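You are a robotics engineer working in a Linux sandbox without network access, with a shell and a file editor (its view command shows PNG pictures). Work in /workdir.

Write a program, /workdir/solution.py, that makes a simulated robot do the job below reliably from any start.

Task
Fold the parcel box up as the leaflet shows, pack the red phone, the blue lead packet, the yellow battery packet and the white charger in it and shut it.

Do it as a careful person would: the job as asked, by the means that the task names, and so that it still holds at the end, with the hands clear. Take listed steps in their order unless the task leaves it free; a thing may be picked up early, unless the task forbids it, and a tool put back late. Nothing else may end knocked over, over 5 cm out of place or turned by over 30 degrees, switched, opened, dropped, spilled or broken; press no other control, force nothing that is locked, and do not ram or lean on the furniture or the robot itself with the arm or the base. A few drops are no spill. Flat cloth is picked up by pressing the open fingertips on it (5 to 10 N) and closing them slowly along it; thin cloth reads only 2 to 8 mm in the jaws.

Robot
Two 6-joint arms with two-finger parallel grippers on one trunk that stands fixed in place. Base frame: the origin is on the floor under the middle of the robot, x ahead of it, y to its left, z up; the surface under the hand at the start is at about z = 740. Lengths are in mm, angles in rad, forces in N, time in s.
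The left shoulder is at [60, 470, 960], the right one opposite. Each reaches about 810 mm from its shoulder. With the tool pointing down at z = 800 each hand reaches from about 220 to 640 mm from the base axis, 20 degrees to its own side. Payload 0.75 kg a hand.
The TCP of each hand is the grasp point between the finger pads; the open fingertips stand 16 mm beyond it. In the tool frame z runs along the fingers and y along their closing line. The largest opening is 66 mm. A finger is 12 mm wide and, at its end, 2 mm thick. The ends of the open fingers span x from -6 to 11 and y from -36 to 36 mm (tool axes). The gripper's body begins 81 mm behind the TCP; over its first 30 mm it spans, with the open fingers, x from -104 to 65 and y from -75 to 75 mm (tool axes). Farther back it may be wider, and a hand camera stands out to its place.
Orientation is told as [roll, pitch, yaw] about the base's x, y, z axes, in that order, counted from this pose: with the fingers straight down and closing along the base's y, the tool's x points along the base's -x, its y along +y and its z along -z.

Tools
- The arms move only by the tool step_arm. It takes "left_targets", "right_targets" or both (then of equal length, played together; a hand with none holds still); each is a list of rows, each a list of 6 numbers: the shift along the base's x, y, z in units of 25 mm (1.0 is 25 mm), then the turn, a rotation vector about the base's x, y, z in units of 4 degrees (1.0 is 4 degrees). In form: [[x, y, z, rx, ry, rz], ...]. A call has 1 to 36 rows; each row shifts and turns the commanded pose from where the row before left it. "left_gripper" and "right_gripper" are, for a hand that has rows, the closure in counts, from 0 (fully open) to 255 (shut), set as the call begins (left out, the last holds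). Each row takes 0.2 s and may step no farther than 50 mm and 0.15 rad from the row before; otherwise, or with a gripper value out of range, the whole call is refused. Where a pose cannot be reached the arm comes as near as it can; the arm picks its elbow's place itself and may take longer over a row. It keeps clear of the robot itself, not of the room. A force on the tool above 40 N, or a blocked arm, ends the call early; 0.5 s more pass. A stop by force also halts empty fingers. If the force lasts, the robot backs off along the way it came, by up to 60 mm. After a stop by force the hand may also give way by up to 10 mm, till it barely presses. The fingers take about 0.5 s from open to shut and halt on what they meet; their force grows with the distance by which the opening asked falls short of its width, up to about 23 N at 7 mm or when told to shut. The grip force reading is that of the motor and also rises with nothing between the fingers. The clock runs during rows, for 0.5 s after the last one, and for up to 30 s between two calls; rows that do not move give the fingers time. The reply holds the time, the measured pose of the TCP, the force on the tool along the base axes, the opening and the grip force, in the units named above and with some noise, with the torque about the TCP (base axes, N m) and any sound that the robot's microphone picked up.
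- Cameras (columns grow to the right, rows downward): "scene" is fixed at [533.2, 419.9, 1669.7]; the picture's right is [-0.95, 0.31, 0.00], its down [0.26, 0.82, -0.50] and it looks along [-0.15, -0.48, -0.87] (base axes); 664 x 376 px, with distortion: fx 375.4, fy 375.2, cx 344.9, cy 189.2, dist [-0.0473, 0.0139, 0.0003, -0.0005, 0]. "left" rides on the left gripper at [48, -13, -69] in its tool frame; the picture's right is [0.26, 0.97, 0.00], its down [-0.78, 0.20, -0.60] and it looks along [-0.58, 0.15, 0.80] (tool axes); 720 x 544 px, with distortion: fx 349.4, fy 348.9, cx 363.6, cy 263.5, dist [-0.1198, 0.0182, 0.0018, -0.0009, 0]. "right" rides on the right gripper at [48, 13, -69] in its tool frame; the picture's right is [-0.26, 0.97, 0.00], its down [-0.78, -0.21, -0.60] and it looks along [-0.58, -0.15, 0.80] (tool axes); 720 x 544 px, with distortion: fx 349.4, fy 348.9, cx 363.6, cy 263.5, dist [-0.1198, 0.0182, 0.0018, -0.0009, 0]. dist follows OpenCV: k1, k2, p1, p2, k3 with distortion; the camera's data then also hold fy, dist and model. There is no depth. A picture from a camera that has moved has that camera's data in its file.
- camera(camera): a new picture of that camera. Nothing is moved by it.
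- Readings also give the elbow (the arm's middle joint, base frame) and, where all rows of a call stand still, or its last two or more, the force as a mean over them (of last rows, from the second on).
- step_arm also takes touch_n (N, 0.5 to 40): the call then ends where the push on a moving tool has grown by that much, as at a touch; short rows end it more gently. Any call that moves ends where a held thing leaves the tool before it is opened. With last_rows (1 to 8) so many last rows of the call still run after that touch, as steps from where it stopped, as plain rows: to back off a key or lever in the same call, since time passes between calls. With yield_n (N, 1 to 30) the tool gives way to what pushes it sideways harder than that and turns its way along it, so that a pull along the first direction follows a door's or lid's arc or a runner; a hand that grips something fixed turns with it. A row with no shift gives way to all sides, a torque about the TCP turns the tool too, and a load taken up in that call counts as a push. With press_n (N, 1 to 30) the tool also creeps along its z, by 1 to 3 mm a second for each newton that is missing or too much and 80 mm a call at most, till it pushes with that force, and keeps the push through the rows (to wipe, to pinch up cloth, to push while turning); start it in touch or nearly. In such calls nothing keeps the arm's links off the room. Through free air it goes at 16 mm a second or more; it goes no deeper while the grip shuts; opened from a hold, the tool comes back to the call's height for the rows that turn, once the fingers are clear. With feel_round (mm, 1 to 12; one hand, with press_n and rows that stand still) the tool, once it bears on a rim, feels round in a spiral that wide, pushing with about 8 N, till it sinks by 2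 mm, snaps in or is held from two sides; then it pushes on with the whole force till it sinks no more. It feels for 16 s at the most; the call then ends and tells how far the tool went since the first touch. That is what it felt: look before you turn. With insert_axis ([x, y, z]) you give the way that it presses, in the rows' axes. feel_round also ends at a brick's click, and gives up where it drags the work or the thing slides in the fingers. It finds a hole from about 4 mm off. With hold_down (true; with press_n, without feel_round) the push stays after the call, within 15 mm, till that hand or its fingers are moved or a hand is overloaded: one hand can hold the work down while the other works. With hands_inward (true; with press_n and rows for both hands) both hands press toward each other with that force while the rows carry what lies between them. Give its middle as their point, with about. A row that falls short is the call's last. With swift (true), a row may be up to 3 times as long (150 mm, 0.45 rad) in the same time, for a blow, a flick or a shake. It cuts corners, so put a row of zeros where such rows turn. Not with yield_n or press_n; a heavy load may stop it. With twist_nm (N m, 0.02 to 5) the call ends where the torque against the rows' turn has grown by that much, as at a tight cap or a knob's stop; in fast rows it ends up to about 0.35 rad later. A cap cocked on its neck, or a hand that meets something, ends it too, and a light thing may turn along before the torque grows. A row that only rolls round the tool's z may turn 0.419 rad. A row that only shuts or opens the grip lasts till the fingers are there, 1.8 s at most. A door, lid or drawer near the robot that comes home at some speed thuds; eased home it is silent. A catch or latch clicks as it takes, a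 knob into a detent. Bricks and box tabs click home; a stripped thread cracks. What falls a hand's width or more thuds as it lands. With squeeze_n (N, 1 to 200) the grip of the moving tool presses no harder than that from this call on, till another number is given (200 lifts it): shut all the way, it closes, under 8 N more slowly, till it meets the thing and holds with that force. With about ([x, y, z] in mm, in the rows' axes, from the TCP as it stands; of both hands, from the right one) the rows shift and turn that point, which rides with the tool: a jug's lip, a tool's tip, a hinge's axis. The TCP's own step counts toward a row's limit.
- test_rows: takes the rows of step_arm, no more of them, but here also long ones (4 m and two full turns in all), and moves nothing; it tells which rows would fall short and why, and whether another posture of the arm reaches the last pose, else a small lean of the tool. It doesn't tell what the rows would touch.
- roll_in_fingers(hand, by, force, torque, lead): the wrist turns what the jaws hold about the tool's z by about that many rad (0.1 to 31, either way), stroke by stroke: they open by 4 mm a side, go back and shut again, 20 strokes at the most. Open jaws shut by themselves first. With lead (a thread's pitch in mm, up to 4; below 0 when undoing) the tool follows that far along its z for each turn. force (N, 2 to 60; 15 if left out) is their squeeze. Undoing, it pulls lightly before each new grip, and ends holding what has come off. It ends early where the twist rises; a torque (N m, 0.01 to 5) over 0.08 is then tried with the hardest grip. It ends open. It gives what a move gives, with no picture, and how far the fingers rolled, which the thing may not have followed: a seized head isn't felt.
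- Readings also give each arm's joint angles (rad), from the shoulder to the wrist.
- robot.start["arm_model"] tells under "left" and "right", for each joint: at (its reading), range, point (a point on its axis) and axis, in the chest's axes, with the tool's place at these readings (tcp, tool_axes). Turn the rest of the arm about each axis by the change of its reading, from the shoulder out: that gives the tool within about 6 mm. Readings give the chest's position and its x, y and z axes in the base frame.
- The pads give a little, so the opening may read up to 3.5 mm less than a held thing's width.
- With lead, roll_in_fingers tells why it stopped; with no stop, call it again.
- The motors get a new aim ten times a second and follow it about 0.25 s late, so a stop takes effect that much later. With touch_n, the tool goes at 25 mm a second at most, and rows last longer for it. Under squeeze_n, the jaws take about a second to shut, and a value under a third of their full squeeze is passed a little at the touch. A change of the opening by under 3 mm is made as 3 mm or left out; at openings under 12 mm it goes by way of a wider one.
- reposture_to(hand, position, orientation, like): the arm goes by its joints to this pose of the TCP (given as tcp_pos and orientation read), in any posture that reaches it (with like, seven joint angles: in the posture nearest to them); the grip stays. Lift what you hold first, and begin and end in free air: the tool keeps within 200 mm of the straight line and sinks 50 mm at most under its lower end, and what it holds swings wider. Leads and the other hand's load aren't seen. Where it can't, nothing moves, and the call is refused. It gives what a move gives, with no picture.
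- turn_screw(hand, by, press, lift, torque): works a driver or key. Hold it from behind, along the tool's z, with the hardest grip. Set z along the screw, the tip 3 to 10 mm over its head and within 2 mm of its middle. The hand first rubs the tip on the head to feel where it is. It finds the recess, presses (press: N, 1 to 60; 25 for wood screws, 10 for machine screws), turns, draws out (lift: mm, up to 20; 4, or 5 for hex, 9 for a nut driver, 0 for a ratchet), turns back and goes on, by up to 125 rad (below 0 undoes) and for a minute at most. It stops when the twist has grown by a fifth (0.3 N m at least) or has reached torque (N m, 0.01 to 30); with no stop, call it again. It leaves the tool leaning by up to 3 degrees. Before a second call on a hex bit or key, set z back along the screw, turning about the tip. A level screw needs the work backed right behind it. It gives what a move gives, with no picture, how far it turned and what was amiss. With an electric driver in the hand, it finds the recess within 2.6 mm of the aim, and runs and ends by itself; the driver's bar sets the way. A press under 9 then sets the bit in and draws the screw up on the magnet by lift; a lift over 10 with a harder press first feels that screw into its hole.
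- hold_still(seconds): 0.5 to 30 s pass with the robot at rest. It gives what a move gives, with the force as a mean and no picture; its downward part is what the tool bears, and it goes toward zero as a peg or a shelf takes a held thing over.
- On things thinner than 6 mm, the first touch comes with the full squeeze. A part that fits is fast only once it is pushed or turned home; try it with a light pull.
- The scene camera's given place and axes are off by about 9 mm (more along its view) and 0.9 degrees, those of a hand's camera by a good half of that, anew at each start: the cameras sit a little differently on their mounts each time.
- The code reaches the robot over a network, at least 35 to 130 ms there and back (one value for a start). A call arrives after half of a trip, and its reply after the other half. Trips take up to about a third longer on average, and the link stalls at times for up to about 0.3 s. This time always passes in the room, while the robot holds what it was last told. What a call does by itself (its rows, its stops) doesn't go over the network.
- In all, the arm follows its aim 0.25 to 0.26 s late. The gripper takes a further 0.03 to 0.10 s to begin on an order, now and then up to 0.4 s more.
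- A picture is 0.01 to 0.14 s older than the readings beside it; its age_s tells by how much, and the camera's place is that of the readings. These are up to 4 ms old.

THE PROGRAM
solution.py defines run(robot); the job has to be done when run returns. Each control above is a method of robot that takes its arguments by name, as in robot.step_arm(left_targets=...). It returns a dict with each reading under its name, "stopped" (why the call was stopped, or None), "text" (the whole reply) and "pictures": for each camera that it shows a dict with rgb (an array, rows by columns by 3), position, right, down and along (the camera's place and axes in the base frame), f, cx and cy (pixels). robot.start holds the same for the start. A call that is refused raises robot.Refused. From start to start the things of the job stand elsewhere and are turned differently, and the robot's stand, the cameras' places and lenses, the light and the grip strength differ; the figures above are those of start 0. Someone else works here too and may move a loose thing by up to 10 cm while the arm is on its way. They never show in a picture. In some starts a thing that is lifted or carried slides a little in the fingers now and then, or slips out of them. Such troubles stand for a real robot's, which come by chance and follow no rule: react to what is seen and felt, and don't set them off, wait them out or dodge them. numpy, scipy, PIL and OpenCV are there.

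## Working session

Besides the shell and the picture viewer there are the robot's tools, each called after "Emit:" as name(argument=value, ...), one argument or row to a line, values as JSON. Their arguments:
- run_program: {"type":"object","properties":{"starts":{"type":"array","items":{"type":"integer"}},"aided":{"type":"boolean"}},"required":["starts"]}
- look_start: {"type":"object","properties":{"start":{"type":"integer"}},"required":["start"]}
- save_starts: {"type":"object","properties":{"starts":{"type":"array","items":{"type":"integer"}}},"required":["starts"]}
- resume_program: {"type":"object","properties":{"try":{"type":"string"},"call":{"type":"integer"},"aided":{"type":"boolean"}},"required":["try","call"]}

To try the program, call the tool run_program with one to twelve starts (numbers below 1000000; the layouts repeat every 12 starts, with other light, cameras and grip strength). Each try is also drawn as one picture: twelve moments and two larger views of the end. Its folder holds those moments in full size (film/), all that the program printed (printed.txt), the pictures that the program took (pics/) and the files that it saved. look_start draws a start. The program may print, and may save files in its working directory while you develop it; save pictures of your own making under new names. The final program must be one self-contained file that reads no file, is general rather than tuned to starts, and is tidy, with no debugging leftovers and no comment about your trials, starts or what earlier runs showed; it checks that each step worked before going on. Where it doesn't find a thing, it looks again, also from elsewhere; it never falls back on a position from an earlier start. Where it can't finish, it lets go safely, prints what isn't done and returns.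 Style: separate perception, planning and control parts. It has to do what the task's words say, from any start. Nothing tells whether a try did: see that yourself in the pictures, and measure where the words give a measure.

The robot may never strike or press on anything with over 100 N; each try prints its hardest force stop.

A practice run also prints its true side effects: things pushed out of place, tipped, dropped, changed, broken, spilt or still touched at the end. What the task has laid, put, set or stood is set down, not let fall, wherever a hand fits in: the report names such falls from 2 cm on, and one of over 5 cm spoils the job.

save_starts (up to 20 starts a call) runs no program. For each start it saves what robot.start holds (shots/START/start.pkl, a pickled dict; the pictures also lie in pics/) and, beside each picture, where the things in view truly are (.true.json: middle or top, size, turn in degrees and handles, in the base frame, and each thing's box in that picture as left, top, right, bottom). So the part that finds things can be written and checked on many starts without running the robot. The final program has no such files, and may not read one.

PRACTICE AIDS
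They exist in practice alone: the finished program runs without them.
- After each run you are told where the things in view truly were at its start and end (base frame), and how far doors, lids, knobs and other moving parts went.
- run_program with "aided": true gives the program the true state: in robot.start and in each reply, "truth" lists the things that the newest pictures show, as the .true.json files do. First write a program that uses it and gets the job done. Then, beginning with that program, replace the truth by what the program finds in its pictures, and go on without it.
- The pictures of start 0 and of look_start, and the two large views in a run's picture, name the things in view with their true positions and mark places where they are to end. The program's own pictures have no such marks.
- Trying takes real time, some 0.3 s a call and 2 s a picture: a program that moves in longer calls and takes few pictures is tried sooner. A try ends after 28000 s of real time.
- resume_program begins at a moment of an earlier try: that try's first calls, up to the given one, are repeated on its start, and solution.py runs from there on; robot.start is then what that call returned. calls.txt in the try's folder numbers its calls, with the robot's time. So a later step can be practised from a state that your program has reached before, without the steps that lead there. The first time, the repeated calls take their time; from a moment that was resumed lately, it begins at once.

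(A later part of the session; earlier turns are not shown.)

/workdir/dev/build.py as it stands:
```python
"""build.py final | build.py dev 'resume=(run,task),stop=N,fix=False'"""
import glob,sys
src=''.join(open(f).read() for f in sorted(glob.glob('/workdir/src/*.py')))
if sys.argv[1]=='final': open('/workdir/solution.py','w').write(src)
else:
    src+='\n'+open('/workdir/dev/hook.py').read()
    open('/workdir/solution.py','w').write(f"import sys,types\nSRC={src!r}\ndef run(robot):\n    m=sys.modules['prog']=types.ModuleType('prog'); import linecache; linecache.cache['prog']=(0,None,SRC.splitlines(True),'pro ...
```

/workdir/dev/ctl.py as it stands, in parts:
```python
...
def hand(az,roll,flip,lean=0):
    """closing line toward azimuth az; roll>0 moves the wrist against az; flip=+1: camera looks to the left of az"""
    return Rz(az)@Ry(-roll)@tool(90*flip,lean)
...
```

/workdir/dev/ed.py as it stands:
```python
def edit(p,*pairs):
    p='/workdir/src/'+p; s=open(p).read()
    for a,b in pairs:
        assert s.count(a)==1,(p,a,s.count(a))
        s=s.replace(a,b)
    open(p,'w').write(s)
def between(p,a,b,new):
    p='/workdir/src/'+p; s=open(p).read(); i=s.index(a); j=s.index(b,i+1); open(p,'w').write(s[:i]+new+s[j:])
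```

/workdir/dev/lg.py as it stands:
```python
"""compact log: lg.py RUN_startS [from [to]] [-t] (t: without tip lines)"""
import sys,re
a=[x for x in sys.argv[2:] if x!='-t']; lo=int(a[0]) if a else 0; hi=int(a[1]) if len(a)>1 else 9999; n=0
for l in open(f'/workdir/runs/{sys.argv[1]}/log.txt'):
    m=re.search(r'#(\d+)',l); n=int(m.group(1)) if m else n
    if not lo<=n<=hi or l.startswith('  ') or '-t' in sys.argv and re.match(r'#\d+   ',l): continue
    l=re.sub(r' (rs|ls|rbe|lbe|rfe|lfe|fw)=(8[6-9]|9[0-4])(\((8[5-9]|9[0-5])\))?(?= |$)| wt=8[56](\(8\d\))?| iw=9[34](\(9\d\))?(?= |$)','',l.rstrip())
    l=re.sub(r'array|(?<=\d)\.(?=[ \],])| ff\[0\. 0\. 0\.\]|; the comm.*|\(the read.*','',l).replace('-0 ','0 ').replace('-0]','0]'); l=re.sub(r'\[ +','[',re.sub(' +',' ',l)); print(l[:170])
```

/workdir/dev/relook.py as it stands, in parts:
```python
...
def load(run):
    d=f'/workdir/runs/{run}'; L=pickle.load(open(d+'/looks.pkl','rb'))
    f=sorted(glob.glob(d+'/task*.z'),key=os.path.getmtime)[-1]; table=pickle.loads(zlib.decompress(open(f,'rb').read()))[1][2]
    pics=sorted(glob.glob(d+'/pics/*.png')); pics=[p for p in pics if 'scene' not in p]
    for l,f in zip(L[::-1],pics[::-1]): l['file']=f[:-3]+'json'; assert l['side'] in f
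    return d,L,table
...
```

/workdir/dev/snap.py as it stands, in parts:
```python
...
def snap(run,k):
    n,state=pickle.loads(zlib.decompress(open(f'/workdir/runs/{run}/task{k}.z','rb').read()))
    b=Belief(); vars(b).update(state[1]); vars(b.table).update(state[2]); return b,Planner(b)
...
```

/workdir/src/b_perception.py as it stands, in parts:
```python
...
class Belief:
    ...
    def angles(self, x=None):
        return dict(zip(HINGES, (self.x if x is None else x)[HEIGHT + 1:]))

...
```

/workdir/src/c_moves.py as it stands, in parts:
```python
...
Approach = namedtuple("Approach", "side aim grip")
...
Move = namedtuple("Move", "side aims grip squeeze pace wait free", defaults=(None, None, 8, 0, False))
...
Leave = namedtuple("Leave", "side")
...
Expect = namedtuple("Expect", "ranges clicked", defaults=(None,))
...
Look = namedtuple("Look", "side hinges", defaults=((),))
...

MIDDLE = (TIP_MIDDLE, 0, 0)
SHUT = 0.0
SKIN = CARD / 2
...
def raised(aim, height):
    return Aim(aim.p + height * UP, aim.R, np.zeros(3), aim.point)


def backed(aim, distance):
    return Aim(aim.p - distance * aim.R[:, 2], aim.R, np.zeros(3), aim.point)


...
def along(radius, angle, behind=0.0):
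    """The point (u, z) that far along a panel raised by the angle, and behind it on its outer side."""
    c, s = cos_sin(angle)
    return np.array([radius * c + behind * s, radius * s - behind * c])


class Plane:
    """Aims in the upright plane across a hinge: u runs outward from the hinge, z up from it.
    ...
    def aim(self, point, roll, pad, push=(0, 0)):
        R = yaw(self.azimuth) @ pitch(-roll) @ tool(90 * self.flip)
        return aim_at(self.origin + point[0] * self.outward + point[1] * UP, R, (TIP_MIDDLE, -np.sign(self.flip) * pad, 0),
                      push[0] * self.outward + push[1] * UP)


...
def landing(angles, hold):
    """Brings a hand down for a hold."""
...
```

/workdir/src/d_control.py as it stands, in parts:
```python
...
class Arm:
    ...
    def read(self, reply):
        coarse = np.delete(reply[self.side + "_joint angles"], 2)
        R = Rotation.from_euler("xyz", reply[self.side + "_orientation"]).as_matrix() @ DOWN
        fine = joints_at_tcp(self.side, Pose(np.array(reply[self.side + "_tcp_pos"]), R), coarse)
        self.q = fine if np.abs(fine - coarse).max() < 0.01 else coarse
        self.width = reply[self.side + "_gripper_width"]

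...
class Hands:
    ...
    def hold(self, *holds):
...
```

```bash
cd /workdir; grep "^#\(286\|299\|331\|335\) look" runs/063_start0/log.txt; for r in 063_start1 063_start3 063_start8 063_start9 063_start11 058_start2 058_start4 058_start5 058_start6 058_start7 058_start10; do echo $r $(awk '/^== 9/{p=1} /^== 10/{p=0} p' runs/$r/log.txt | grep "look l" | head -2 | tail -1 | cut -c1-200) $(awk '/^== 9/{p=1} /^== 10/{p=0} p' runs/$r/log.txt | grep -c "ff\[ *-\?0. *-\?0. *-8") ; done; ls runs/063_start0/pics | tail -60 | tr '\n' ' '
```

```text
#286 look l ok d[-5.  4.  1.] fw=42 wt=10 iw=29(27) rs=92 rbe=89(91) ls=92 lbe=88 lfe=90
#299 look r ok d[-3.  3.  1.] fw=90 wt=59 iw=120(121?) rs=92 rbe=89(91) rfe=90 ls=92 lbe=88 lfe=90
#331 look r ok d[-3.  4. -0.] fw=90 wt=70(58) iw=110(121) rs=92 rbe=88 rfe=90 ls=92 lbe=88 lfe=90
#335 look l ok d[-3.  3. -0.] fw=52 wt=41(38?) iw=68(64?) rs=91 rbe=88 ls=91 lbe=88 lfe=89
063_start1 #245 look l ok d[-5. 4. 0.] fw=90 wt=83(86) iw=97(93) rs=89 rbe=88 rfe=90 ls=90 lbe=87 lfe=90 3
063_start3 #253 look l ok d[-1. 5. 0.] fw=90 wt=85 iw=94 rs=89 rbe=90 rfe=90 ls=91 lbe=87 lfe=90 3
063_start8 #290 look l ok d[ 5. -1. 0.] fw=90 wt=82(86) iw=97(93) rs=90 rbe=89 rfe=90 ls=91(94) lbe=88 lfe=90 2
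063_start9 #231 look l ok d[ 6. 2. -0.] fw=90 wt=84 iw=95 rs=91 rbe=90 rfe=90 ls=91 lbe=88 lfe=90 2
063_start11 #236 look l ok d[-3. 1. -0.] fw=90 wt=81(86) iw=98(93) rs=89 rbe=92 rfe=90(87) ls=91 lbe=87 lfe=90 2
058_start2 #297 look l ok d[ 4. -3. -1.] fw=90 wt=84 iw=95 rs=90 rfe=90 ls=91 lbe=88 lfe=90 9
058_start4 #243 look l ok d[9. 4. 2.] fw=48(58) wt=8(-3) iw=26 rs=73(89) rbe=90 rfe=89 ls=91 lbe=88 lfe=90 3
058_start5 #261 look l ok d[ 2. -3. -0.] fw=90 wt=82(86) iw=97(93) rs=91 rbe=89 ls=91(94) lbe=88 lfe=90 7
058_start6 #278 look l BAD d[10. 4. 7.] fw=49(90?) wt=8(58?) iw=27(121?) rs=88 rbe=87 rfe=92 ls=91 lbe=90 lfe=89 t4 4
058_start7 #218 look l ok d[6. 7. 1.] fw=90 wt=82(86) iw=97(93) rs=90(87) rfe=90 ls=91 lbe=87 lfe=90 3
058_start10 #277 look l ok d[-2. -1. -0.] fw=90 wt=82(86) iw=97(93) rs=90 rbe=91 rfe=90 ls=91 lbe=87 lfe=90 3
400_left.json 400_left.png 401_left.json 401_left.png 404_left.json 404_left.png 406_left.json 406_left.png 408_left.json 408_left.png 410_left.json 410_left.png 413_left.json 413_left.png 417_right.json 417_right.png 425_left.json 425_left.png 428_right.json 428_right.png 432_left.json 432_left.png 441_left.json 441_left.png 442_left.json 442_left.png 444_left.json 444_left.png 446_right.json 446_right.png 451_left.json 451_left.png 460_left.json 460_left.png 461_left.json 461_left.png 463_left.json 463_left.png 465_left.json 465_left.png 467_left.json 467_left.png 469_left.json 469_left.png 471_right.json 471_right.png 475_left.json 475_left.png 485_left.json 485_left.png 486_left.json 486_left.png 488_left.json 488_left.png 490_left.json 490_left.png 492_left.json 492_left.png 494_left.json 494_left.png 
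```

```bash
cd /workdir; python - <<'EOF'
import pickle,glob,cv2,numpy as np,sys
exec(open('/workdir/dev/snap.py').read())
L=pickle.load(open('runs/063_start0/looks.pkl','rb'))
files=sorted(glob.glob('runs/063_start0/pics/*.png'),key=lambda f:int(f.split('/')[-1].split('_')[0]))
print(len(L),len(files),files[:5])
files=[f for f in files if 'scene' not in f]
idx={l['n']:k for k,l in enumerate(L)}
off=len(files)-len(L); print(off)
ims=[]
for n in (299,331):
    f=files[idx[n]+off]; print(n,f); ims.append(cv2.imread(f)[::-1,::-1])
cv2.imwrite('w/a.png',np.hstack(ims))
for n in (299,331): print({k:v['now'] for k,v in L[idx[n]]['truth'].items() if 'now' in v})
EOF
grep "^#\(296\|301\|302\|303\|305\|321\|327\) " runs/063_start0/texts.txt | cut -c1-900 | head -3
```

```text
97 98 ['runs/063_start0/pics/000_scene.png', 'runs/063_start0/pics/000_left.png', 'runs/063_start0/pics/000_right.png', 'runs/063_start0/pics/003_right.png', 'runs/063_start0/pics/005_right.png']
0
299 runs/063_start0/pics/344_right.png
331 runs/063_start0/pics/378_right.png
{'inner wall': 120.3, 'front wall': 90.5, 'wall top': 59.2, 'left front ear': 90.0, 'right side': 91.6, 'right front ear': 90.0, 'left side': 91.6, 'right back ear': 88.6, 'left back ear': 88.3, 'back wall': 0.2}
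{'front wall': 90.0, 'inner wall': 110.4, 'wall top': 69.6, 'left front ear': 89.6, 'right front ear': 89.6, 'back wall': -0.0, 'left back ear': 88.3, 'right back ear': 88.5, 'left side': 91.5, 'right side': 91.5}
#296 step_arm {'left_targets': ([1.0, 8.0, -11.0, 1.0, 1.0, 0.0], 4)} | time: 726.1 | left_tcp_pos: [444.3, 46.9, 785.2] | left_orientation: [-0.046, 0.019, -0.08] | left_ft_force: [-0.8, 1.8, 15.3] | left_mean force: [-1.32, 1.13, 16.72] | left_wrist_torque: [0.13, 0.01, -0.07] | left_gripper_width: 10.6 | left_grasp_force: 22.9 | left_joint angles: [0.817, 0.983, 0.0, 0.899, 0.049, 1.244, 0.723] | left_elbow: [253.0, 264.0, 1077.0] | right_tcp_pos: [398.4, -106.1, 757.7] | right_orientation: [-0.028, -0.553, 1.466] | right_ft_force: [-3.9, -8.3, 30.1] | right_mean force: [-3.72, -6.56, 28.96] | right_wrist_torque: [0.01, 0.21, 0.04] | right_gripper_width: 12.6 | right_grasp_force: 1.2 | right_joint angles: [0.679, 0.648, 0.0, 1.827, 1.014, 0.428, -1.672] | right_elbow: [237.9, -325.9, 1162.9] | left joints allow a turn about the tool's z of: [3.665, -2.269] | chest position: [-0.8, -0.
#301 step_arm {'right_targets': ([-9.0, -12.0, -51.0, -3.0, 3.0, -1.0], 10)} | time: 740.1 | left_tcp_pos: [444.5, 48.4, 783.9] | left_orientation: [-0.042, 0.021, -0.078] | left_ft_force: [-2.8, 2.3, 16.3] | left_mean force: [-1.68, 2.88, 15.18] | left_wrist_torque: [0.09, 0.08, -0.08] | left_gripper_width: 8.1 | left_grasp_force: 22.8 | left_joint angles: [0.815, 0.986, 0.0, 0.901, 0.049, 1.244, 0.723] | left_elbow: [254.0, 264.0, 1076.2] | right_tcp_pos: [334.8, 72.1, 815.4] | right_orientation: [-0.633, 0.005, 1.442] | right_ft_force: [-3.8, -15.5, 25.0] | right_mean force: [-0.5, -1.75, 26.82] | right_wrist_torque: [-0.01, -0.27, 0.06] | right_gripper_width: 0.0 | right_grasp_force: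 17.9 | right_joint angles: [1.295, 1.058, 0.0, 0.777, -0.658, 1.278, 0.038] | right_elbow: [138.9, -189.9, 1054.9] | right joints allow a turn about the tool's z of: [2.967, -0.873] | chest position: [-0
#302 step_arm {'left_targets': ([3.0, -0.0, -0.0, -0.0, 0.0, -0.0], 4), 'left_gripper': 255, 'squeeze_n': 12} | time: 741.5 | left_tcp_pos: [444.7, 48.2, 782.3] | left_orientation: [-0.04, 0.023, -0.078] | left_ft_force: [-10.7, 11.4, 14.7] | left_mean force: [-10.22, 10.67, 15.18] | left_wrist_torque: [-0.12, -0.04, -0.01] | left_gripper_width: 8.7 | left_grasp_force: 12.7 | left_joint angles: [0.815, 0.991, 0.0, 0.894, 0.047, 1.25, 0.721] | left_elbow: [254.0, 264.0, 1074.1] | right_tcp_pos: [334.8, 71.7, 815.1] | right_orientation: [-0.632, 0.009, 1.44] | right_ft_force: [-4.0, -14.2, 25.0] | right_mean force: [-4.06, -14.63, 25.01] | right_wrist_torque: [0.02, -0.25, 0.1] | right_gripper_width: 0.0 | right_grasp_force: 17.4 | right_joint angles: [1.295, 1.061, 0.0, 0.775, -0.658, 1.281, 0.038] | right_elbow: [138.9, -189.9, 1054.9] | left joints allow a turn about the tool's z of: [3
```

View /workdir/w/a.png

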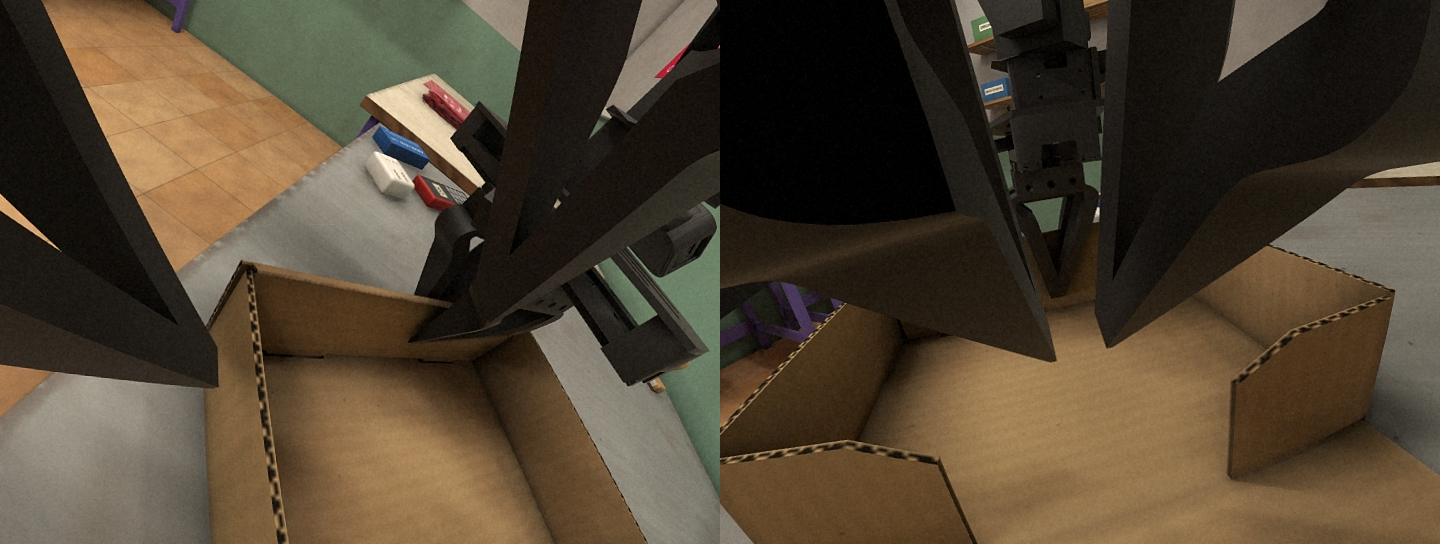

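```bash
cd /workdir; python - <<'EOF'
exec(open('/workdir/dev/ed.py').read())
between('c_moves.py','def lock_front_wall','def lid_point','''def roll_over(angles, plane):
    """Rolls the inner wall over the ears, and closes the fingers on the double wall."""
    wall, inner = angles["front wall"], angles["front wall"] + angles["wall top"] + angles["inner wall"]
    side, opening = plane.side, 43

    def on_inner_wall(wall, inner, gap=0):
        return plane.aim(along(59, wall) + along(np.interp(inner, (110, 165), (38, 31)), inner, gap), -18, -opening / 2 - 2)

    def on_front_wall(wall, gap=0):
        return plane.aim(along(44, wall, SKIN + gap), np.interp(wall, (45, 89), (-55, -18)), opening / 2)

    if inner < 120:
        yield Approach(side, raised(on_inner_wall(wall, inner, 20), 45), opening)
        yield Move(side, [on_inner_wall(wall, inner, 20)], pace=15, free=True)
        turns = [(wall + 5, inner), (70, 110), (85, 140), (89, 165), (89, 187)]
        yield Move(side, [on_inner_wall(max(wall, pair[0]), max(inner, pair[1])) for pair in turns])
    else:
        yield Approach(side, backed(on_front_wall(wall, 8), 70), opening)
        yield Move(side, [on_front_wall(angles["front wall"], 8), *map(on_front_wall, np.linspace(wall, 89, 5))])
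    for width, height, roll in ((35, 42, -18), (31, 34, -18), (25, 29, -14), (17, 24, -6)):
        yield Move(side, [plane.aim((SKIN, height), roll, width / 2, (-3, -2))], width, wait=0.4)


def lock_front_wall(angles, hold, flip, press_roll, press_flip):
    """Pinches the double wall, and presses its tabs home with the other hand.

    Where they stay on the slots' rim, the pinch is loosened and closed again, which slides them across the slots."""
    side, helper = OTHER[hold.side], hold.side
    plane = Plane(side, (-12, FRONT_Y), -90, flip)

    def on_top(height, force=0, behind=0):
        return Plane(helper, (88, FRONT_Y + 4.5 + behind), 180, press_flip).aim((0, 60 + height), press_roll, 0, (0, -force))

    if angles["front wall"] < 80 or angles["wall top"] + angles["inner wall"] < 130:
        yield hold
        yield from roll_over(angles, plane)
    else:
        yield Approach(side, plane.aim((-3.3, 115), 0, 0), 50)
        yield Move(side, [plane.aim((-6, 22), 0, 0)], pace=10, free=True)
    yield Move(side, [plane.aim((SKIN, 20), 0, 5, (-2, 0))], SHUT, wait=1.4)
    pinch = plane.aim((-1, 22), 0, 4, (0, -8))
    yield Move(side, [pinch], wait=0.4)
    yield Expect({"front wall": (90, 90, 90), "wall top": (58, 58, 58), "inner wall": (-45, 121, 123)})
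    yield Approach(helper, on_top(30, behind=45), OPEN)
    for force, loosen in ((22, 0), (22, 15), (26, 12), (25, 0), (27, 17)) if angles["inner wall"] > 100 else ():
        yield Expect({"inner wall": (121, 121, 121)})
        yield Move(helper, [on_top(14), on_top(8)], SHUT, free=True)
        if loosen:
            yield Move(side, [plane.aim((SKIN, 24), 0, loosen / 2, (-2, 0))], loosen, wait=0.8)
            yield Move(helper, [on_top(0), on_top(-1, 13)], pace=4, wait=0.4)
            yield Move(side, [plane.aim((SKIN, 24), 0, 5, (-2, 0))], SHUT, 18, wait=1.2)
        yield Move(helper, [on_top(0), on_top(-1, 13), on_top(-2, force)][bool(loosen):], pace=4, wait=0.4)
        for squeeze in (12, 7, 3):
            yield Expect({}, {"wall top": (86, 86, 86), "inner wall": (93, 93, 93)})
            if angles["wall top"] < 80:
                yield Move(side, [pinch], SHUT, squeeze, wait=0.6)
        yield Expect({}, {"wall top": (86, 86, 86), "inner wall": (93, 93, 93)})
        if angles["wall top"] > 80:
            yield Move(helper, [on_top(-3, force)], pace=4, wait=0.4)
            yield Move(side, [plane.aim((-3.3, 22), 0, 0)], 30, wait=0.4)
        else:
            yield Move(side, [pinch], SHUT, wait=0.8)
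        yield Move(helper, [on_top(-3), on_top(16), on_top(30, behind=45)], pace=12, free=True)
        if angles["wall top"] > 80:
            yield Leave(helper)
            yield Move(side, [plane.aim((-3.3, 115), 0, 0)], pace=15, free=True)
            yield Expect({"front wall": (30, 90, 94)})
            break
    else:
        yield from landing(angles, hold)
        yield Move(side, [plane.aim(point, 0, 0) for point in ((10, 30), (25, 70), (25, 150))], OPEN, pace=10, free=True)
        yield Expect({"front wall": (30, 51, 94), "wall top": (10, 38, 60), "inner wall": (25, 64, 125)})
    yield Look(side, ["front wall", "wall top", "inner wall"])


''')
EOF
python dev/build.py dev 'stop=10,most=3,resume=("063_start0",9)'
```

```text
(no output)
```

Emit:
resume_program(
  try="063_start0",
  call=271,
  aided=true,
)

```text
start 0: the program ran to its end; ended at 797 s after 59 calls; force stops 0; side effects: none; picture: runs/064_start0/film.png
truly, at the start (base frame, mm): parcel box middle [303.0, -151.0, 741.0], turned 115.0 degrees; red phone middle [639.0, 120.0, 748.0], turned 115.0 degrees; parcel box inside top [302.0, -152.0, 743.0], turned 115.0 degrees; blue lead packet middle [553.0, 205.0, 750.0], turned 30.0 degrees; yellow battery packet middle [612.0, -126.0, 748.0], turned -28.0 degrees; white charger middle [531.0, 45.0, 752.0], turned -153.0 degrees; parcel box front wall middle [402.0, -105.0, 741.0], turned to -0.0 degrees (shut 90.0, open 0.0); parcel box right front ear middle [346.0, 11.0, 741.0], turned to -0.0 degrees (shut 90.0, open 0.0); parcel box left side middle [358.0, -268.0, 741.0], turned to 0.0 degrees (shut 90.0, open 0.0); parcel box back wall middle [204.0, -198.0, 741.0], turned to -0.0 degrees (shut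 90.0, open 0.0); parcel box wall top middle [430.0, -92.0, 741.0], turned to -0.0 degrees (shut 90.0, open 0.0); parcel box right side middle [249.0, -35.0, 741.0], turned to 0.0 degrees (shut 90.0, open 0.0); parcel box left front ear middle [455.0, -223.0, 741.0], turned to -0.0 degrees (shut 90.0, open 0.0); parcel box inner wall middle [458.0, -79.0, 741.0], turned to -0.0 degrees (shut 90.0, open 0.0); parcel box left back ear middle [261.0, -314.0, 741.0], turned to 0.0 degrees (shut 90.0, open 0.0); parcel box right back ear middle [151.0, -80.0, 741.0], turned to 0.0 degrees (shut 90.0, open 0.0)
truly, at the end (base frame, mm): parcel box middle [422.0, -24.0, 742.0], turned 173.0 degrees; red phone middle [683.0, 262.0, 748.0], turned 90.0 degrees; parcel box inside top [422.0, -26.0, 743.0], turned 173.0 degrees; blue lead packet middle [653.0, 362.0, 750.0], turned 90.0 degrees; yellow battery packet middle [301.0, -506.0, 748.0], turned 179.0 degrees; white charger middle [564.0, 262.0, 752.0], turned 180.0 degrees; parcel box lid flap middle [383.0, -334.0, 742.0], turned to 0.0 degrees (shut 90.0, open 0.0); box leaflet middle [605.0, -436.0, 873.0], turned -131.0 degrees; parcel box right lid wing middle [278.0, -224.0, 742.0], turned to 0.9 degrees (shut 90.0, open 0.0); parcel box lid middle [396.0, -236.0, 741.0], turned to 0.1 degrees (shut 90.0, open 0.0)
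truly, parts that move: parcel box front wall turns from 90 (shut) to 0 (open) degrees: -0 at the start, -0.2 to 90.6 on the way, 89.5 at the end; parcel box right front ear turns from 90 (shut) to 0 (open) degrees: -0 at the start, -62 to 156.4 on the way, 89.6 at the end; parcel box left side turns from 90 (shut) to 0 (open) degrees: 0 at the start, -0.1 to 158.4 on the way, 91.4 at the end; parcel box back wall turns from 90 (shut) to 0 (open) degrees: -0 at the start, -1.1 to 0.5 on the way, -0.1 at the end; parcel box wall top turns from 90 (shut) to 0 (open) degrees: -0 at the start, -0 to 86 on the way, 86 at the end; parcel box right side turns from 90 (shut) to 0 (open) degrees: 0 at the start, 0 to 156 on the way, 91.4 at the end; parcel box left front ear turns from 90 (shut) to 0 (open) degrees: -0 at the start, -68 to 156 on the way, 89.6 at the end; parcel box inner wall turns from 90 (shut) to 0 (open) degrees: -0 at the start, -3.8 to 154.6 on the way, 93.3 at the end
DONE
```

```bash
cd /workdir; python dev/lg.py 064_start0 295 400
```

```text
#295 l [-16 -74 28] e[-1 4 7] F[1 -2 9] ff[0 2 0] w13 g17
#296 l [-16 -76 26] e[-1 1 3] F[9 -6 16] ff[0 0 -8] w10 g22
#297 r [1 121 78] e[1 0 -5] F[-5 -6 -4] w12 g0
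#299 look r ok d[-3 4 1] wt=59 iw=120(121?)
#300 r [88 -78 67] e[0 2 -2] F[1 12 1] w0 g18
#301 r [88 -80 62] e[0 1 2] F[2 10 25] ff[0 0 -22] w0 g18
#302 l [-13 -77 23] e[2 -1 0] F[14 -9 15] ff[0 0 -8] w9 g13
#303 l [-14 -77 21] e[1 -1 -2] F[-1 2 10] ff[0 0 -8] w9 g7
#304 l [-14 -78 16] e[1 -1 -7] F[-2 3 6] ff[0 0 -8] w9 g3
#305 l [-14 -78 16] e[1 -1 -7] F[6 -3 8] ff[0 0 -8] w8 g23
#306 r [88 -36 93] e[0 -1 1] F[-1 -14 -3] w0 g18
#307 r [88 -78 66] e[0 2 -3] F[1 13 2] w0 g18
#308 l [-13 -74 21] e[2 1 -4] F[0 -1 -6] ff[0 2 0] w14 g2
#309 r [87 -80 62] e[-1 1 1] F[0 1 18] ff[0 0 -13] w0 g18
#310 l [-13 -75 22] e[2 3 -3] F[-8 6 0] ff[0 2 0] w9 g17
#311 r [87 -80 61] e[-1 1 2] F[0 -3 28] ff[0 0 -22] w0 g18
#312 l [-13 -77 20] e[2 0 -4] F[7 -4 10] ff[0 0 -8] w8 g16
#313 l [-13 -77 20] e[2 0 -4] F[7 -4 11] ff[0 0 -8] w8 g16
#314 l [-13 -77 20] e[2 0 -4] F[5 -3 12] ff[0 0 -8] w8 g17
#315 l [-13 -77 20] e[2 0 -4] F[5 -3 11] ff[0 0 -8] w8 g16
#316 r [87 -35 92] e[-1 0 1] F[-2 -14 -2] w0 g18
#317 r [88 -78 67] e[0 2 -3] F[2 13 2] w0 g18
#318 l [-14 -73 24] e[1 4 -2] F[-11 8 -4] ff[0 2 0] w11 g2
#319 r [89 -80 62] e[1 0 2] F[1 2 17] ff[0 0 -13] w0 g18
#320 l [-14 -75 24] e[1 3 -1] F[-6 2 0] ff[0 2 0] w8 g16
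#321 r [89 -80 62] e[1 0 2] F[1 17 28] ff[0 0 -26] w0 g18
#322 l [-13 -79 14] e[2 -3 -9] F[-3 3 10] ff[0 0 -8] w9 g11
#323 ! ['heard: click, click']
#323 l [-13 -80 13] e[2 -3 -10] F[3 -2 6] ff[0 0 -8] w9 g7
#324 r [87 -79 59] e[-1 1 1] F[-1 0 30] ff[0 0 -26] w0 g18
#325 l [-14 -80 19] e[1 -2 -4] F[-8 7 -4] w30 g0
#326 r [88 -36 92] e[0 0 1] F[-2 -13 -3] w0 g18
#328 l [-15 -81 112] e[0 -2 -4] F[1 0 -4] w30 g0
#329 look l ok d[-1 1 0]
== end #329 t172
```

```bash
cd /workdir; grep "^#\(30[2-5]\|308\|31[0-5]\|318\|32[0-4]\) " runs/064_start0/texts.txt | python -c "
import sys,re
for l in sys.stdin:
    print(l.split('|')[0][:130], re.findall(r'(left_gripper_width: [\d.]+|left_grasp_force: [\d.]+|\w+_mean force: [^|]+|time: [\d.]+)',l))"
```

```text
#302 step_arm {'left_targets': ([4.0, -1.0, -0.0, -0.0, -0.0, -1.0], 4), 'left_gripper': 255, 'squeeze_n': 12}  ['time: 740.0', 'left_mean force: [-12.1, 11.58, 14.73] ', 'left_gripper_width: 8.7', 'left_grasp_force: 12.9', 'right_mean force: [-2.84, -10.08, 25.73] ']
#303 step_arm {'left_targets': ([0.0, -0.0, -0.0, -0.0, -0.0, 0.0], 4), 'left_gripper': 255, 'squeeze_n': 7}  ['time: 741.4', 'left_mean force: [-1.82, 0.55, 11.51] ', 'left_gripper_width: 9.0', 'left_grasp_force: 7.1', 'right_mean force: [-2.82, -9.45, 25.92] ']
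#304 step_arm {'left_targets': ([0.0, 0.0, 0.0, 0.0, -0.0, -0.0], 4), 'left_gripper': 255, 'squeeze_n': 3}  ['time: 742.8', 'left_mean force: [1.53, -2.85, 6.84] ', 'left_gripper_width: 9.2', 'left_grasp_force: 3.0', 'right_mean force: [-2.27, -7.94, 26.15] ']
#305 step_arm {'left_targets': ([0.0, 0.0, 0.0, -0.0, -0.0, -0.0], 5), 'left_gripper': 255, 'squeeze_n': 200}  ['time: 744.4', 'left_mean force: [-4.03, 2.83, 7.16] ', 'left_gripper_width: 8.4', 'left_grasp_force: 23.1', 'right_mean force: [-1.97, -7.34, 26.04] ']
#308 step_arm {'left_targets': ([2.0, -17.0, 41.0, -3.0, -3.0, -0.0], 6), 'left_gripper': 197, 'squeeze_n': 200}  ['time: 750.9', 'left_mean force: [-0.06, 1.03, -5.33] ', 'left_gripper_width: 14.3', 'left_grasp_force: 2.0', 'right_mean force: [-3.04, -11.07, 2.2] ']
#310 step_arm {'left_targets': ([0.0, 5.0, -4.0, 0.0, 0.0, 0.0], 7), 'left_gripper': 255, 'squeeze_n': 18}  ['time: 755.1', 'left_mean force: [8.3, -8.05, 0.04] ', 'left_gripper_width: 8.7', 'left_grasp_force: 16.7', 'right_mean force: [-0.25, -1.32, 18.58] ']
#311 step_arm {'right_targets': ([-4.0, -5.0, -17.0, -1.0, 1.0, -0.0], 5)}  ['time: 756.6', 'left_mean force: [8.37, -7.97, -0.25] ', 'left_gripper_width: 8.7', 'left_grasp_force: 16.4', 'right_mean force: [0.31, 1.17, 27.38] ']
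#312 step_arm {'left_targets': ([-5.0, 14.0, -41.0, 4.0, 3.0, 0.0], 5), 'left_gripper': 255, 'squeeze_n': 12}  ['time: 758.2', 'left_mean force: [-6.71, 5.14, 10.64] ', 'left_gripper_width: 8.4', 'left_grasp_force: 16.5', 'right_mean force: [0.37, -4.91, 24.69] ']
#313 step_arm {'left_targets': ([0.0, 0.0, 0.0, -0.0, -0.0, -0.0], 4), 'left_gripper': 255, 'squeeze_n': 7}  ['time: 759.6', 'left_mean force: [-5.68, 4.36, 10.84] ', 'left_gripper_width: 8.4', 'left_grasp_force: 16.5', 'right_mean force: [0.31, -4.92, 25.16] ']
#314 step_arm {'left_targets': ([0.0, -0.0, 0.0, -0.0, -0.0, -0.0], 4), 'left_gripper': 255, 'squeeze_n': 3}  ['time: 761.0', 'left_mean force: [-5.36, 4.13, 10.81] ', 'left_gripper_width: 8.4', 'left_grasp_force: 16.8', 'right_mean force: [0.4, -4.84, 25.79] ']
#315 step_arm {'left_targets': ([-0.0, 0.0, -0.0, 0.0, 0.0, 0.0], 5), 'left_gripper': 255, 'squeeze_n': 200}  ['time: 762.6', 'left_mean force: [-4.77, 3.58, 10.83] ', 'left_gripper_width: 8.4', 'left_grasp_force: 16.4', 'right_mean force: [0.18, -4.15, 25.67] ']
#318 step_arm {'left_targets': ([5.0, -18.0, 45.0, -4.0, -3.0, -0.0], 6), 'left_gripper': 208, 'squeeze_n': 200}  ['time: 769.1', 'left_mean force: [5.22, -4.32, -3.76] ', 'left_gripper_width: 10.9', 'left_grasp_force: 1.9', 'right_mean force: [-2.44, -9.04, 2.48] ']
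#320 step_arm {'left_targets': ([-1.0, 4.0, -4.0, 0.0, 0.0, -0.0], 7), 'left_gripper': 255, 'squeeze_n': 18}  ['time: 773.3', 'left_mean force: [7.12, -6.25, 0.06] ', 'left_gripper_width: 8.4', 'left_grasp_force: 16.4', 'right_mean force: [-1.25, -1.72, 18.09] ']
#321 step_arm {'right_targets': ([-5.0, -7.0, -24.0, -2.0, 2.0, -0.0], 6)}  ['time: 775.1', 'left_mean force: [4.06, -3.63, 0.15] ', 'left_gripper_width: 8.4', 'left_grasp_force: 16.8', 'right_mean force: [-4.49, -14.86, 27.55] ']
#322 step_arm {'left_targets': ([-4.0, 14.0, -41.0, 4.0, 3.0, 0.0], 5), 'left_gripper': 255, 'squeeze_n': 12}  ['time: 776.6', 'left_mean force: [-0.09, 0.02, 7.18] ', 'left_gripper_width: 8.7', 'left_grasp_force: 10.7', 'right_mean force: [-0.52, -4.79, 27.8] ']
#323 step_arm {'left_targets': ([0.0, -0.0, 0.0, -0.0, -0.0, -0.0], 4), 'left_gripper': 255, 'squeeze_n': 7}  ['time: 778.0', 'left_mean force: [-1.09, 0.84, 6.25] ', 'left_gripper_width: 9.0', 'left_grasp_force: 7.4', 'right_mean force: [0.7, -1.42, 27.64] ']
#324 step_arm {'right_targets': ([0.0, -0.0, -1.0, -0.0, -0.0, 0.0], 3)}  ['time: 779.2', 'left_mean force: [-2.59, 2.34, 6.21] ', 'left_gripper_width: 9.0', 'left_grasp_force: 7.3', 'right_mean force: [0.63, 0.42, 28.98] ']
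```

```bash
cd /workdir; python - <<'EOF'
exec(open('/workdir/dev/ed.py').read())
between('c_moves.py','    for force, loosen in ((22, 0)','        if angles["wall top"] > 80:\n            yield Move(helper, [on_top(-3, force)]','''    for force in (24, 27, 29, 30) if angles["inner wall"] > 100 else ():
        yield Expect({"inner wall": (121, 121, 121)})
        yield Move(helper, [on_top(14), on_top(8)], SHUT, free=True)
        if force > 24:
            yield Move(side, [plane.aim((SKIN, 30), 0, 7, (-2, 0))], 14, wait=0.8)
        yield Move(helper, [on_top(0), on_top(-1, 12)], pace=4)
        if force > 24:
            yield Move(side, [plane.aim((SKIN, 30), 0, 5, (-2, 0))], SHUT, wait=1)
        yield Move(helper, [on_top(-2, force)], pace=4, wait=0.4)
        for squeeze in (12, 7, 3):
            if angles["wall top"] < 80:
                yield Move(side, [pinch], SHUT, squeeze, wait=0.8)
                yield Expect({}, {"wall top": (86, 86, 86), "inner wall": (93, 93, 93)})
''')
edit('c_moves.py',('''    Where they stay on the slots' rim, the pinch is loosened and closed again, which slides them across the slots."""''',
'''    Meanwhile the pinch is eased, so that it slides down and draws the inner wall along. Till the tabs click, this is
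    done again with more force and from a new pinch."""'''))
s=open('src/c_moves.py').read()
# dev-only experiment: no presses on the first go, to reach the once-folded state
open('w/c_moves.bak','w').write(s)
s=s.replace('if angles["inner wall"] > 100 else ():','if angles["inner wall"] > 100 and skip else ():').replace('    side, helper = OTHER[hold.side], hold.side\n','    side, helper = OTHER[hold.side], hold.side\n    skip = angles["wall top"] > 20 or not isinstance(angles, Live)\n')
s=s.replace('MIDDLE = (TIP','class Live(dict): pass\nMIDDLE = (TIP',1)
open('src/c_moves.py','w').write(s)
open('w/hook.bak','w').write(open('dev/hook.py').read())
h=open('dev/hook.py').read().replace('n0=P.n\n','n0=P.n; h.angles=Live(h.angles)\n'); open('dev/hook.py','w').write(h)
EOF
python dev/build.py dev 'stop=10,most=3,resume=("063_start0",9)'; cp w/c_moves.bak src/c_moves.py; cp w/hook.bak dev/hook.py
```

```text
(no output)
```

Emit:
resume_program(
  try="063_start0",
  call=271,
  aided=true,
)

```text
start 0: the program ran to its end; ended at 822 s after 66 calls; force stops 0; side effects: none; picture: runs/065_start0/film.png
truly, at the start (base frame, mm): parcel box middle [303.0, -151.0, 741.0], turned 115.0 degrees; red phone middle [639.0, 120.0, 748.0], turned 115.0 degrees; parcel box inside top [302.0, -152.0, 743.0], turned 115.0 degrees; blue lead packet middle [553.0, 205.0, 750.0], turned 30.0 degrees; yellow battery packet middle [612.0, -126.0, 748.0], turned -28.0 degrees; white charger middle [531.0, 45.0, 752.0], turned -153.0 degrees; parcel box front wall middle [402.0, -105.0, 741.0], turned to -0.0 degrees (shut 90.0, open 0.0); parcel box right front ear middle [346.0, 11.0, 741.0], turned to -0.0 degrees (shut 90.0, open 0.0); parcel box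 left side middle [358.0, -268.0, 741.0], turned to 0.0 degrees (shut 90.0, open 0.0); parcel box back wall middle [204.0, -198.0, 741.0], turned to -0.0 degrees (shut 90.0, open 0.0); parcel box wall top middle [430.0, -92.0, 741.0], turned to -0.0 degrees (shut 90.0, open 0.0); parcel box right side middle [249.0, -35.0, 741.0], turned to 0.0 degrees (shut 90.0, open 0.0); parcel box left front ear middle [455.0, -223.0, 741.0], turned to -0.0 degrees (shut 90.0, open 0.0); parcel box inner wall middle [458.0, -79.0, 741.0], turned to -0.0 degrees (shut 90.0, open 0.0); parcel box left back ear middle [261.0, -314.0, 741.0], turned to 0.0 degrees (shut 90.0, open 0.0); parcel box right back ear middle [151.0, -80.0, 741.0], turned to 0.0 degrees (shut 90.0, open 0.0)
truly, at the end (base frame, mm): parcel box middle [421.0, -24.0, 742.0], turned 171.0 degrees; red phone middle [683.0, 262.0, 748.0], turned 90.0 degrees; parcel box inside top [421.0, -25.0, 743.0], turned 171.0 degrees; blue lead packet middle [653.0, 362.0, 750.0], turned 90.0 degrees; yellow battery packet middle [301.0, -506.0, 748.0], turned 179.0 degrees; white charger middle [564.0, 262.0, 752.0], turned 180.0 degrees; parcel box lid flap middle [371.0, -332.0, 742.0], turned to 0.0 degrees (shut 90.0, open 0.0); box leaflet middle [605.0, -436.0, 873.0], turned -131.0 degrees; parcel box lid middle [387.0, -234.0, 741.0], turned to 0.1 degrees (shut 90.0, open 0.0); parcel box right lid wing middle [270.0, -218.0, 742.0], turned to 0.2 degrees (shut 90.0, open 0.0)
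truly, parts that move: parcel box front wall turns from 90 (shut) to 0 (open) degrees: -0 at the start, -0 to 90.6 on the way, 89.5 at the end; parcel box right front ear turns from 90 (shut) to 0 (open) degrees: -0 at the start, -0 to 90.6 on the way, 89.6 at the end; parcel box left side turns from 90 (shut) to 0 (open) degrees: 0 at the start, 0 to 91.7 on the way, 91.4 at the end; parcel box back wall turns from 90 (shut) to 0 (open) degrees: -0 at the start, -1 to 0.4 on the way, -0.1 at the end; parcel box wall top turns from 90 (shut) to 0 (open) degrees: -0 at the start, -0 to 84.6 on the way, 84.6 at the end; parcel box right side turns from 90 (shut) to 0 (open) degrees: 0 at the start, 0 to 91.8 on the way, 91.4 at the end; parcel box left front ear turns from 90 (shut) to 0 (open) degrees: -0 at the start, -0 to 90.2 on the way, 89.6 at the end; parcel box inner wall turns from 90 (shut) to 0 (open) degrees: -0 at the start, -0 to 134.4 on the way, 94.6 at the end
DONE
```

```bash
cd /workdir; python dev/lg.py 065_start0 296 400
```

```text
#296 l [-16 -76 25] e[-1 1 2] F[4 -2 13] ff[0 0 -8] w10 g23
#297 r [1 119 78] e[1 0 -4] F[-7 -6 -4] w12 g0
#299 look r ok d[-3 3 0] wt=59 iw=120(121?)
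#301 look r ok d[-3 4 0] wt=59 iw=120(121?)
#302 r [1 72 13] e[1 2 -2] F[1 3 3] w12 g0
#303 r [0 70 8] e[0 0 1] F[0 2 23] ff[0 0 -19] w12 g0
#304 l [-15 -109 147] e[1 -2 -4] F[0 0 -4] w66 g0
#305 look l ok d[-3 3 0] fw=52 wt=34(38?) iw=69(64?)
#307 look l ok d[-4 3 0] fw=52 iw=69(62)
#308 r [0 117 81] e[0 0 -1] F[-6 -7 -4] w12 g0
#310 look r ok d[-4 4 0] fw=52 iw=69(62)
#311 r [1 69 15] e[1 0 0] F[4 6 4] w12 g0
#312 r [0 68 8] e[0 -1 1] F[-2 0 22] ff[0 0 -19] w13 g0
#312 hold [('right', 'base', 0, 76, -90, 33, 0)] [417 -20 171]
#314 look l ok d[-3 5 0] fw=52 wt=34(39) iw=69(62)
#315 l [-16 -65 51] e[-1 -2 -1] F[10 -9 1] w44 g1
#316 l [-15 -64 47] e[0 2 -2] F[2 -4 5] ff[0 3 -2] w35 g1
#317 l [-15 -66 41] e[0 2 1] F[0 -4 6] ff[0 3 -2] w30 g1
#318 l [-14 -69 34] e[1 2 0] F[8 -10 4] ff[0 3 -2] w26 g2
#319 ! stopped in row 4 (left hand): the held thing left the tool
#320 l [-15 -72 26] e[1 3 0] F[8 -7 4] ff[0 3 -2] w17 g3
#321 l [-15 -75 24] e[0 3 3] F[10 -9 8] ff[0 2 0] w8 g23
#322 l [-15 -75 24] e[0 1 1] F[12 -7 14] ff[0 0 -8] w8 g23
#323 r [2 121 79] e[1 1 -4] F[-6 -6 -4] w12 g0
#326 look r ok d[-3 4 0] wt=60 iw=120(121?)
#327 r [88 -78 66] e[0 2 -3] F[2 18 2] w0 g17
#328 r [88 -81 62] e[0 0 1] F[0 -2 17] ff[0 0 -12] w0 g16
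#329 r [88 -81 61] e[0 -1 2] F[1 4 28] ff[0 0 -24] w0 g16
#330 ! ['heard: click, click']
#330 l [-14 -77 22] e[1 0 -1] F[7 -4 11] ff[0 0 -8] w9 g13
#331 r [88 -81 60] e[0 0 1] F[0 -3 28] ff[0 0 -24] w0 g16
#332 l [-15 -80 20] e[1 -1 -3] F[-13 10 -3] w30 g0
#333 r [88 -38 93] e[0 -2 2] F[-2 -15 -2] w0 g16
#335 l [-15 -81 112] e[0 -3 -4] F[1 1 -3] w30 g0
#336 look l ok d[-2 2 0] iw=95
== end #336 t227
```

```bash
cd /workdir; for r in 063_start1 063_start3 063_start8 063_start11; do echo $r; grep "^== 1[0-9]\|TROUBLE" runs/$r/log.txt | cut -c1-110 | tr '\n' ';'; echo; done
```

```text
063_start1
== 10 raise the back wall #245 t834;== 11 pack the things #267 t921;== 12 fold in the right wing #339 t1107;== 13 fold in the left wing #381 t1232;#427 TROUBLE the right arm is held up;== 14 crease the tuck flap #459 t1429;== 15 shut the lid #465 t1458;
063_start3
== 10 raise the back wall #253 t800;#263 TROUBLE stopped in row 12 (left hand): the force on the tool passed its limit at 40 N;== 11 pack the things #292 t940;== 12 fold in the right wing #365 t1122;== 13 fold in the left wing #398 t1226;== 14 crease the tuck flap #433 t1337;== 15 shut the lid #439 t1366;
063_start8
== 10 raise the back wall #290 t877;== 11 pack the things #312 t959;#319 TROUBLE stopped in row 7 (left hand): the held thing left the tool;== 12 fold in the right wing #386 t1141;== 13 fold in the left wing #419 t1243;== 14 crease the tuck flap #447 t1325;== 15 shut the lid #453 t1353;#515 TROUBLE stopped in row 8 (left hand): the force on the tool passed its limit at 40 N;#567 TROUBLE the box can't be made out;#578 TROUBLE the right arm is held up;#590 TROUBLE the right arm is held up;
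063_start11
#24 TROUBLE stopped in row 9 (left hand): the force on the tool passed its limit at 40 N;== 10 raise the back wall #236 t771;#245 TROUBLE stopped in row 5 (right hand): the force on the tool passed its limit at 40 N;== 11 pack the things #273 t897;#316 TROUBLE the fingers missed the yellow battery packet;#329 TROUBLE the yellow battery packet has been moved;== 12 fold in the right wing #358 t1115;== 13 fold in the left wing #394 t1229;== 14 crease the tuck flap #422 t1317;== 15 shut the lid #428 t1349;
```

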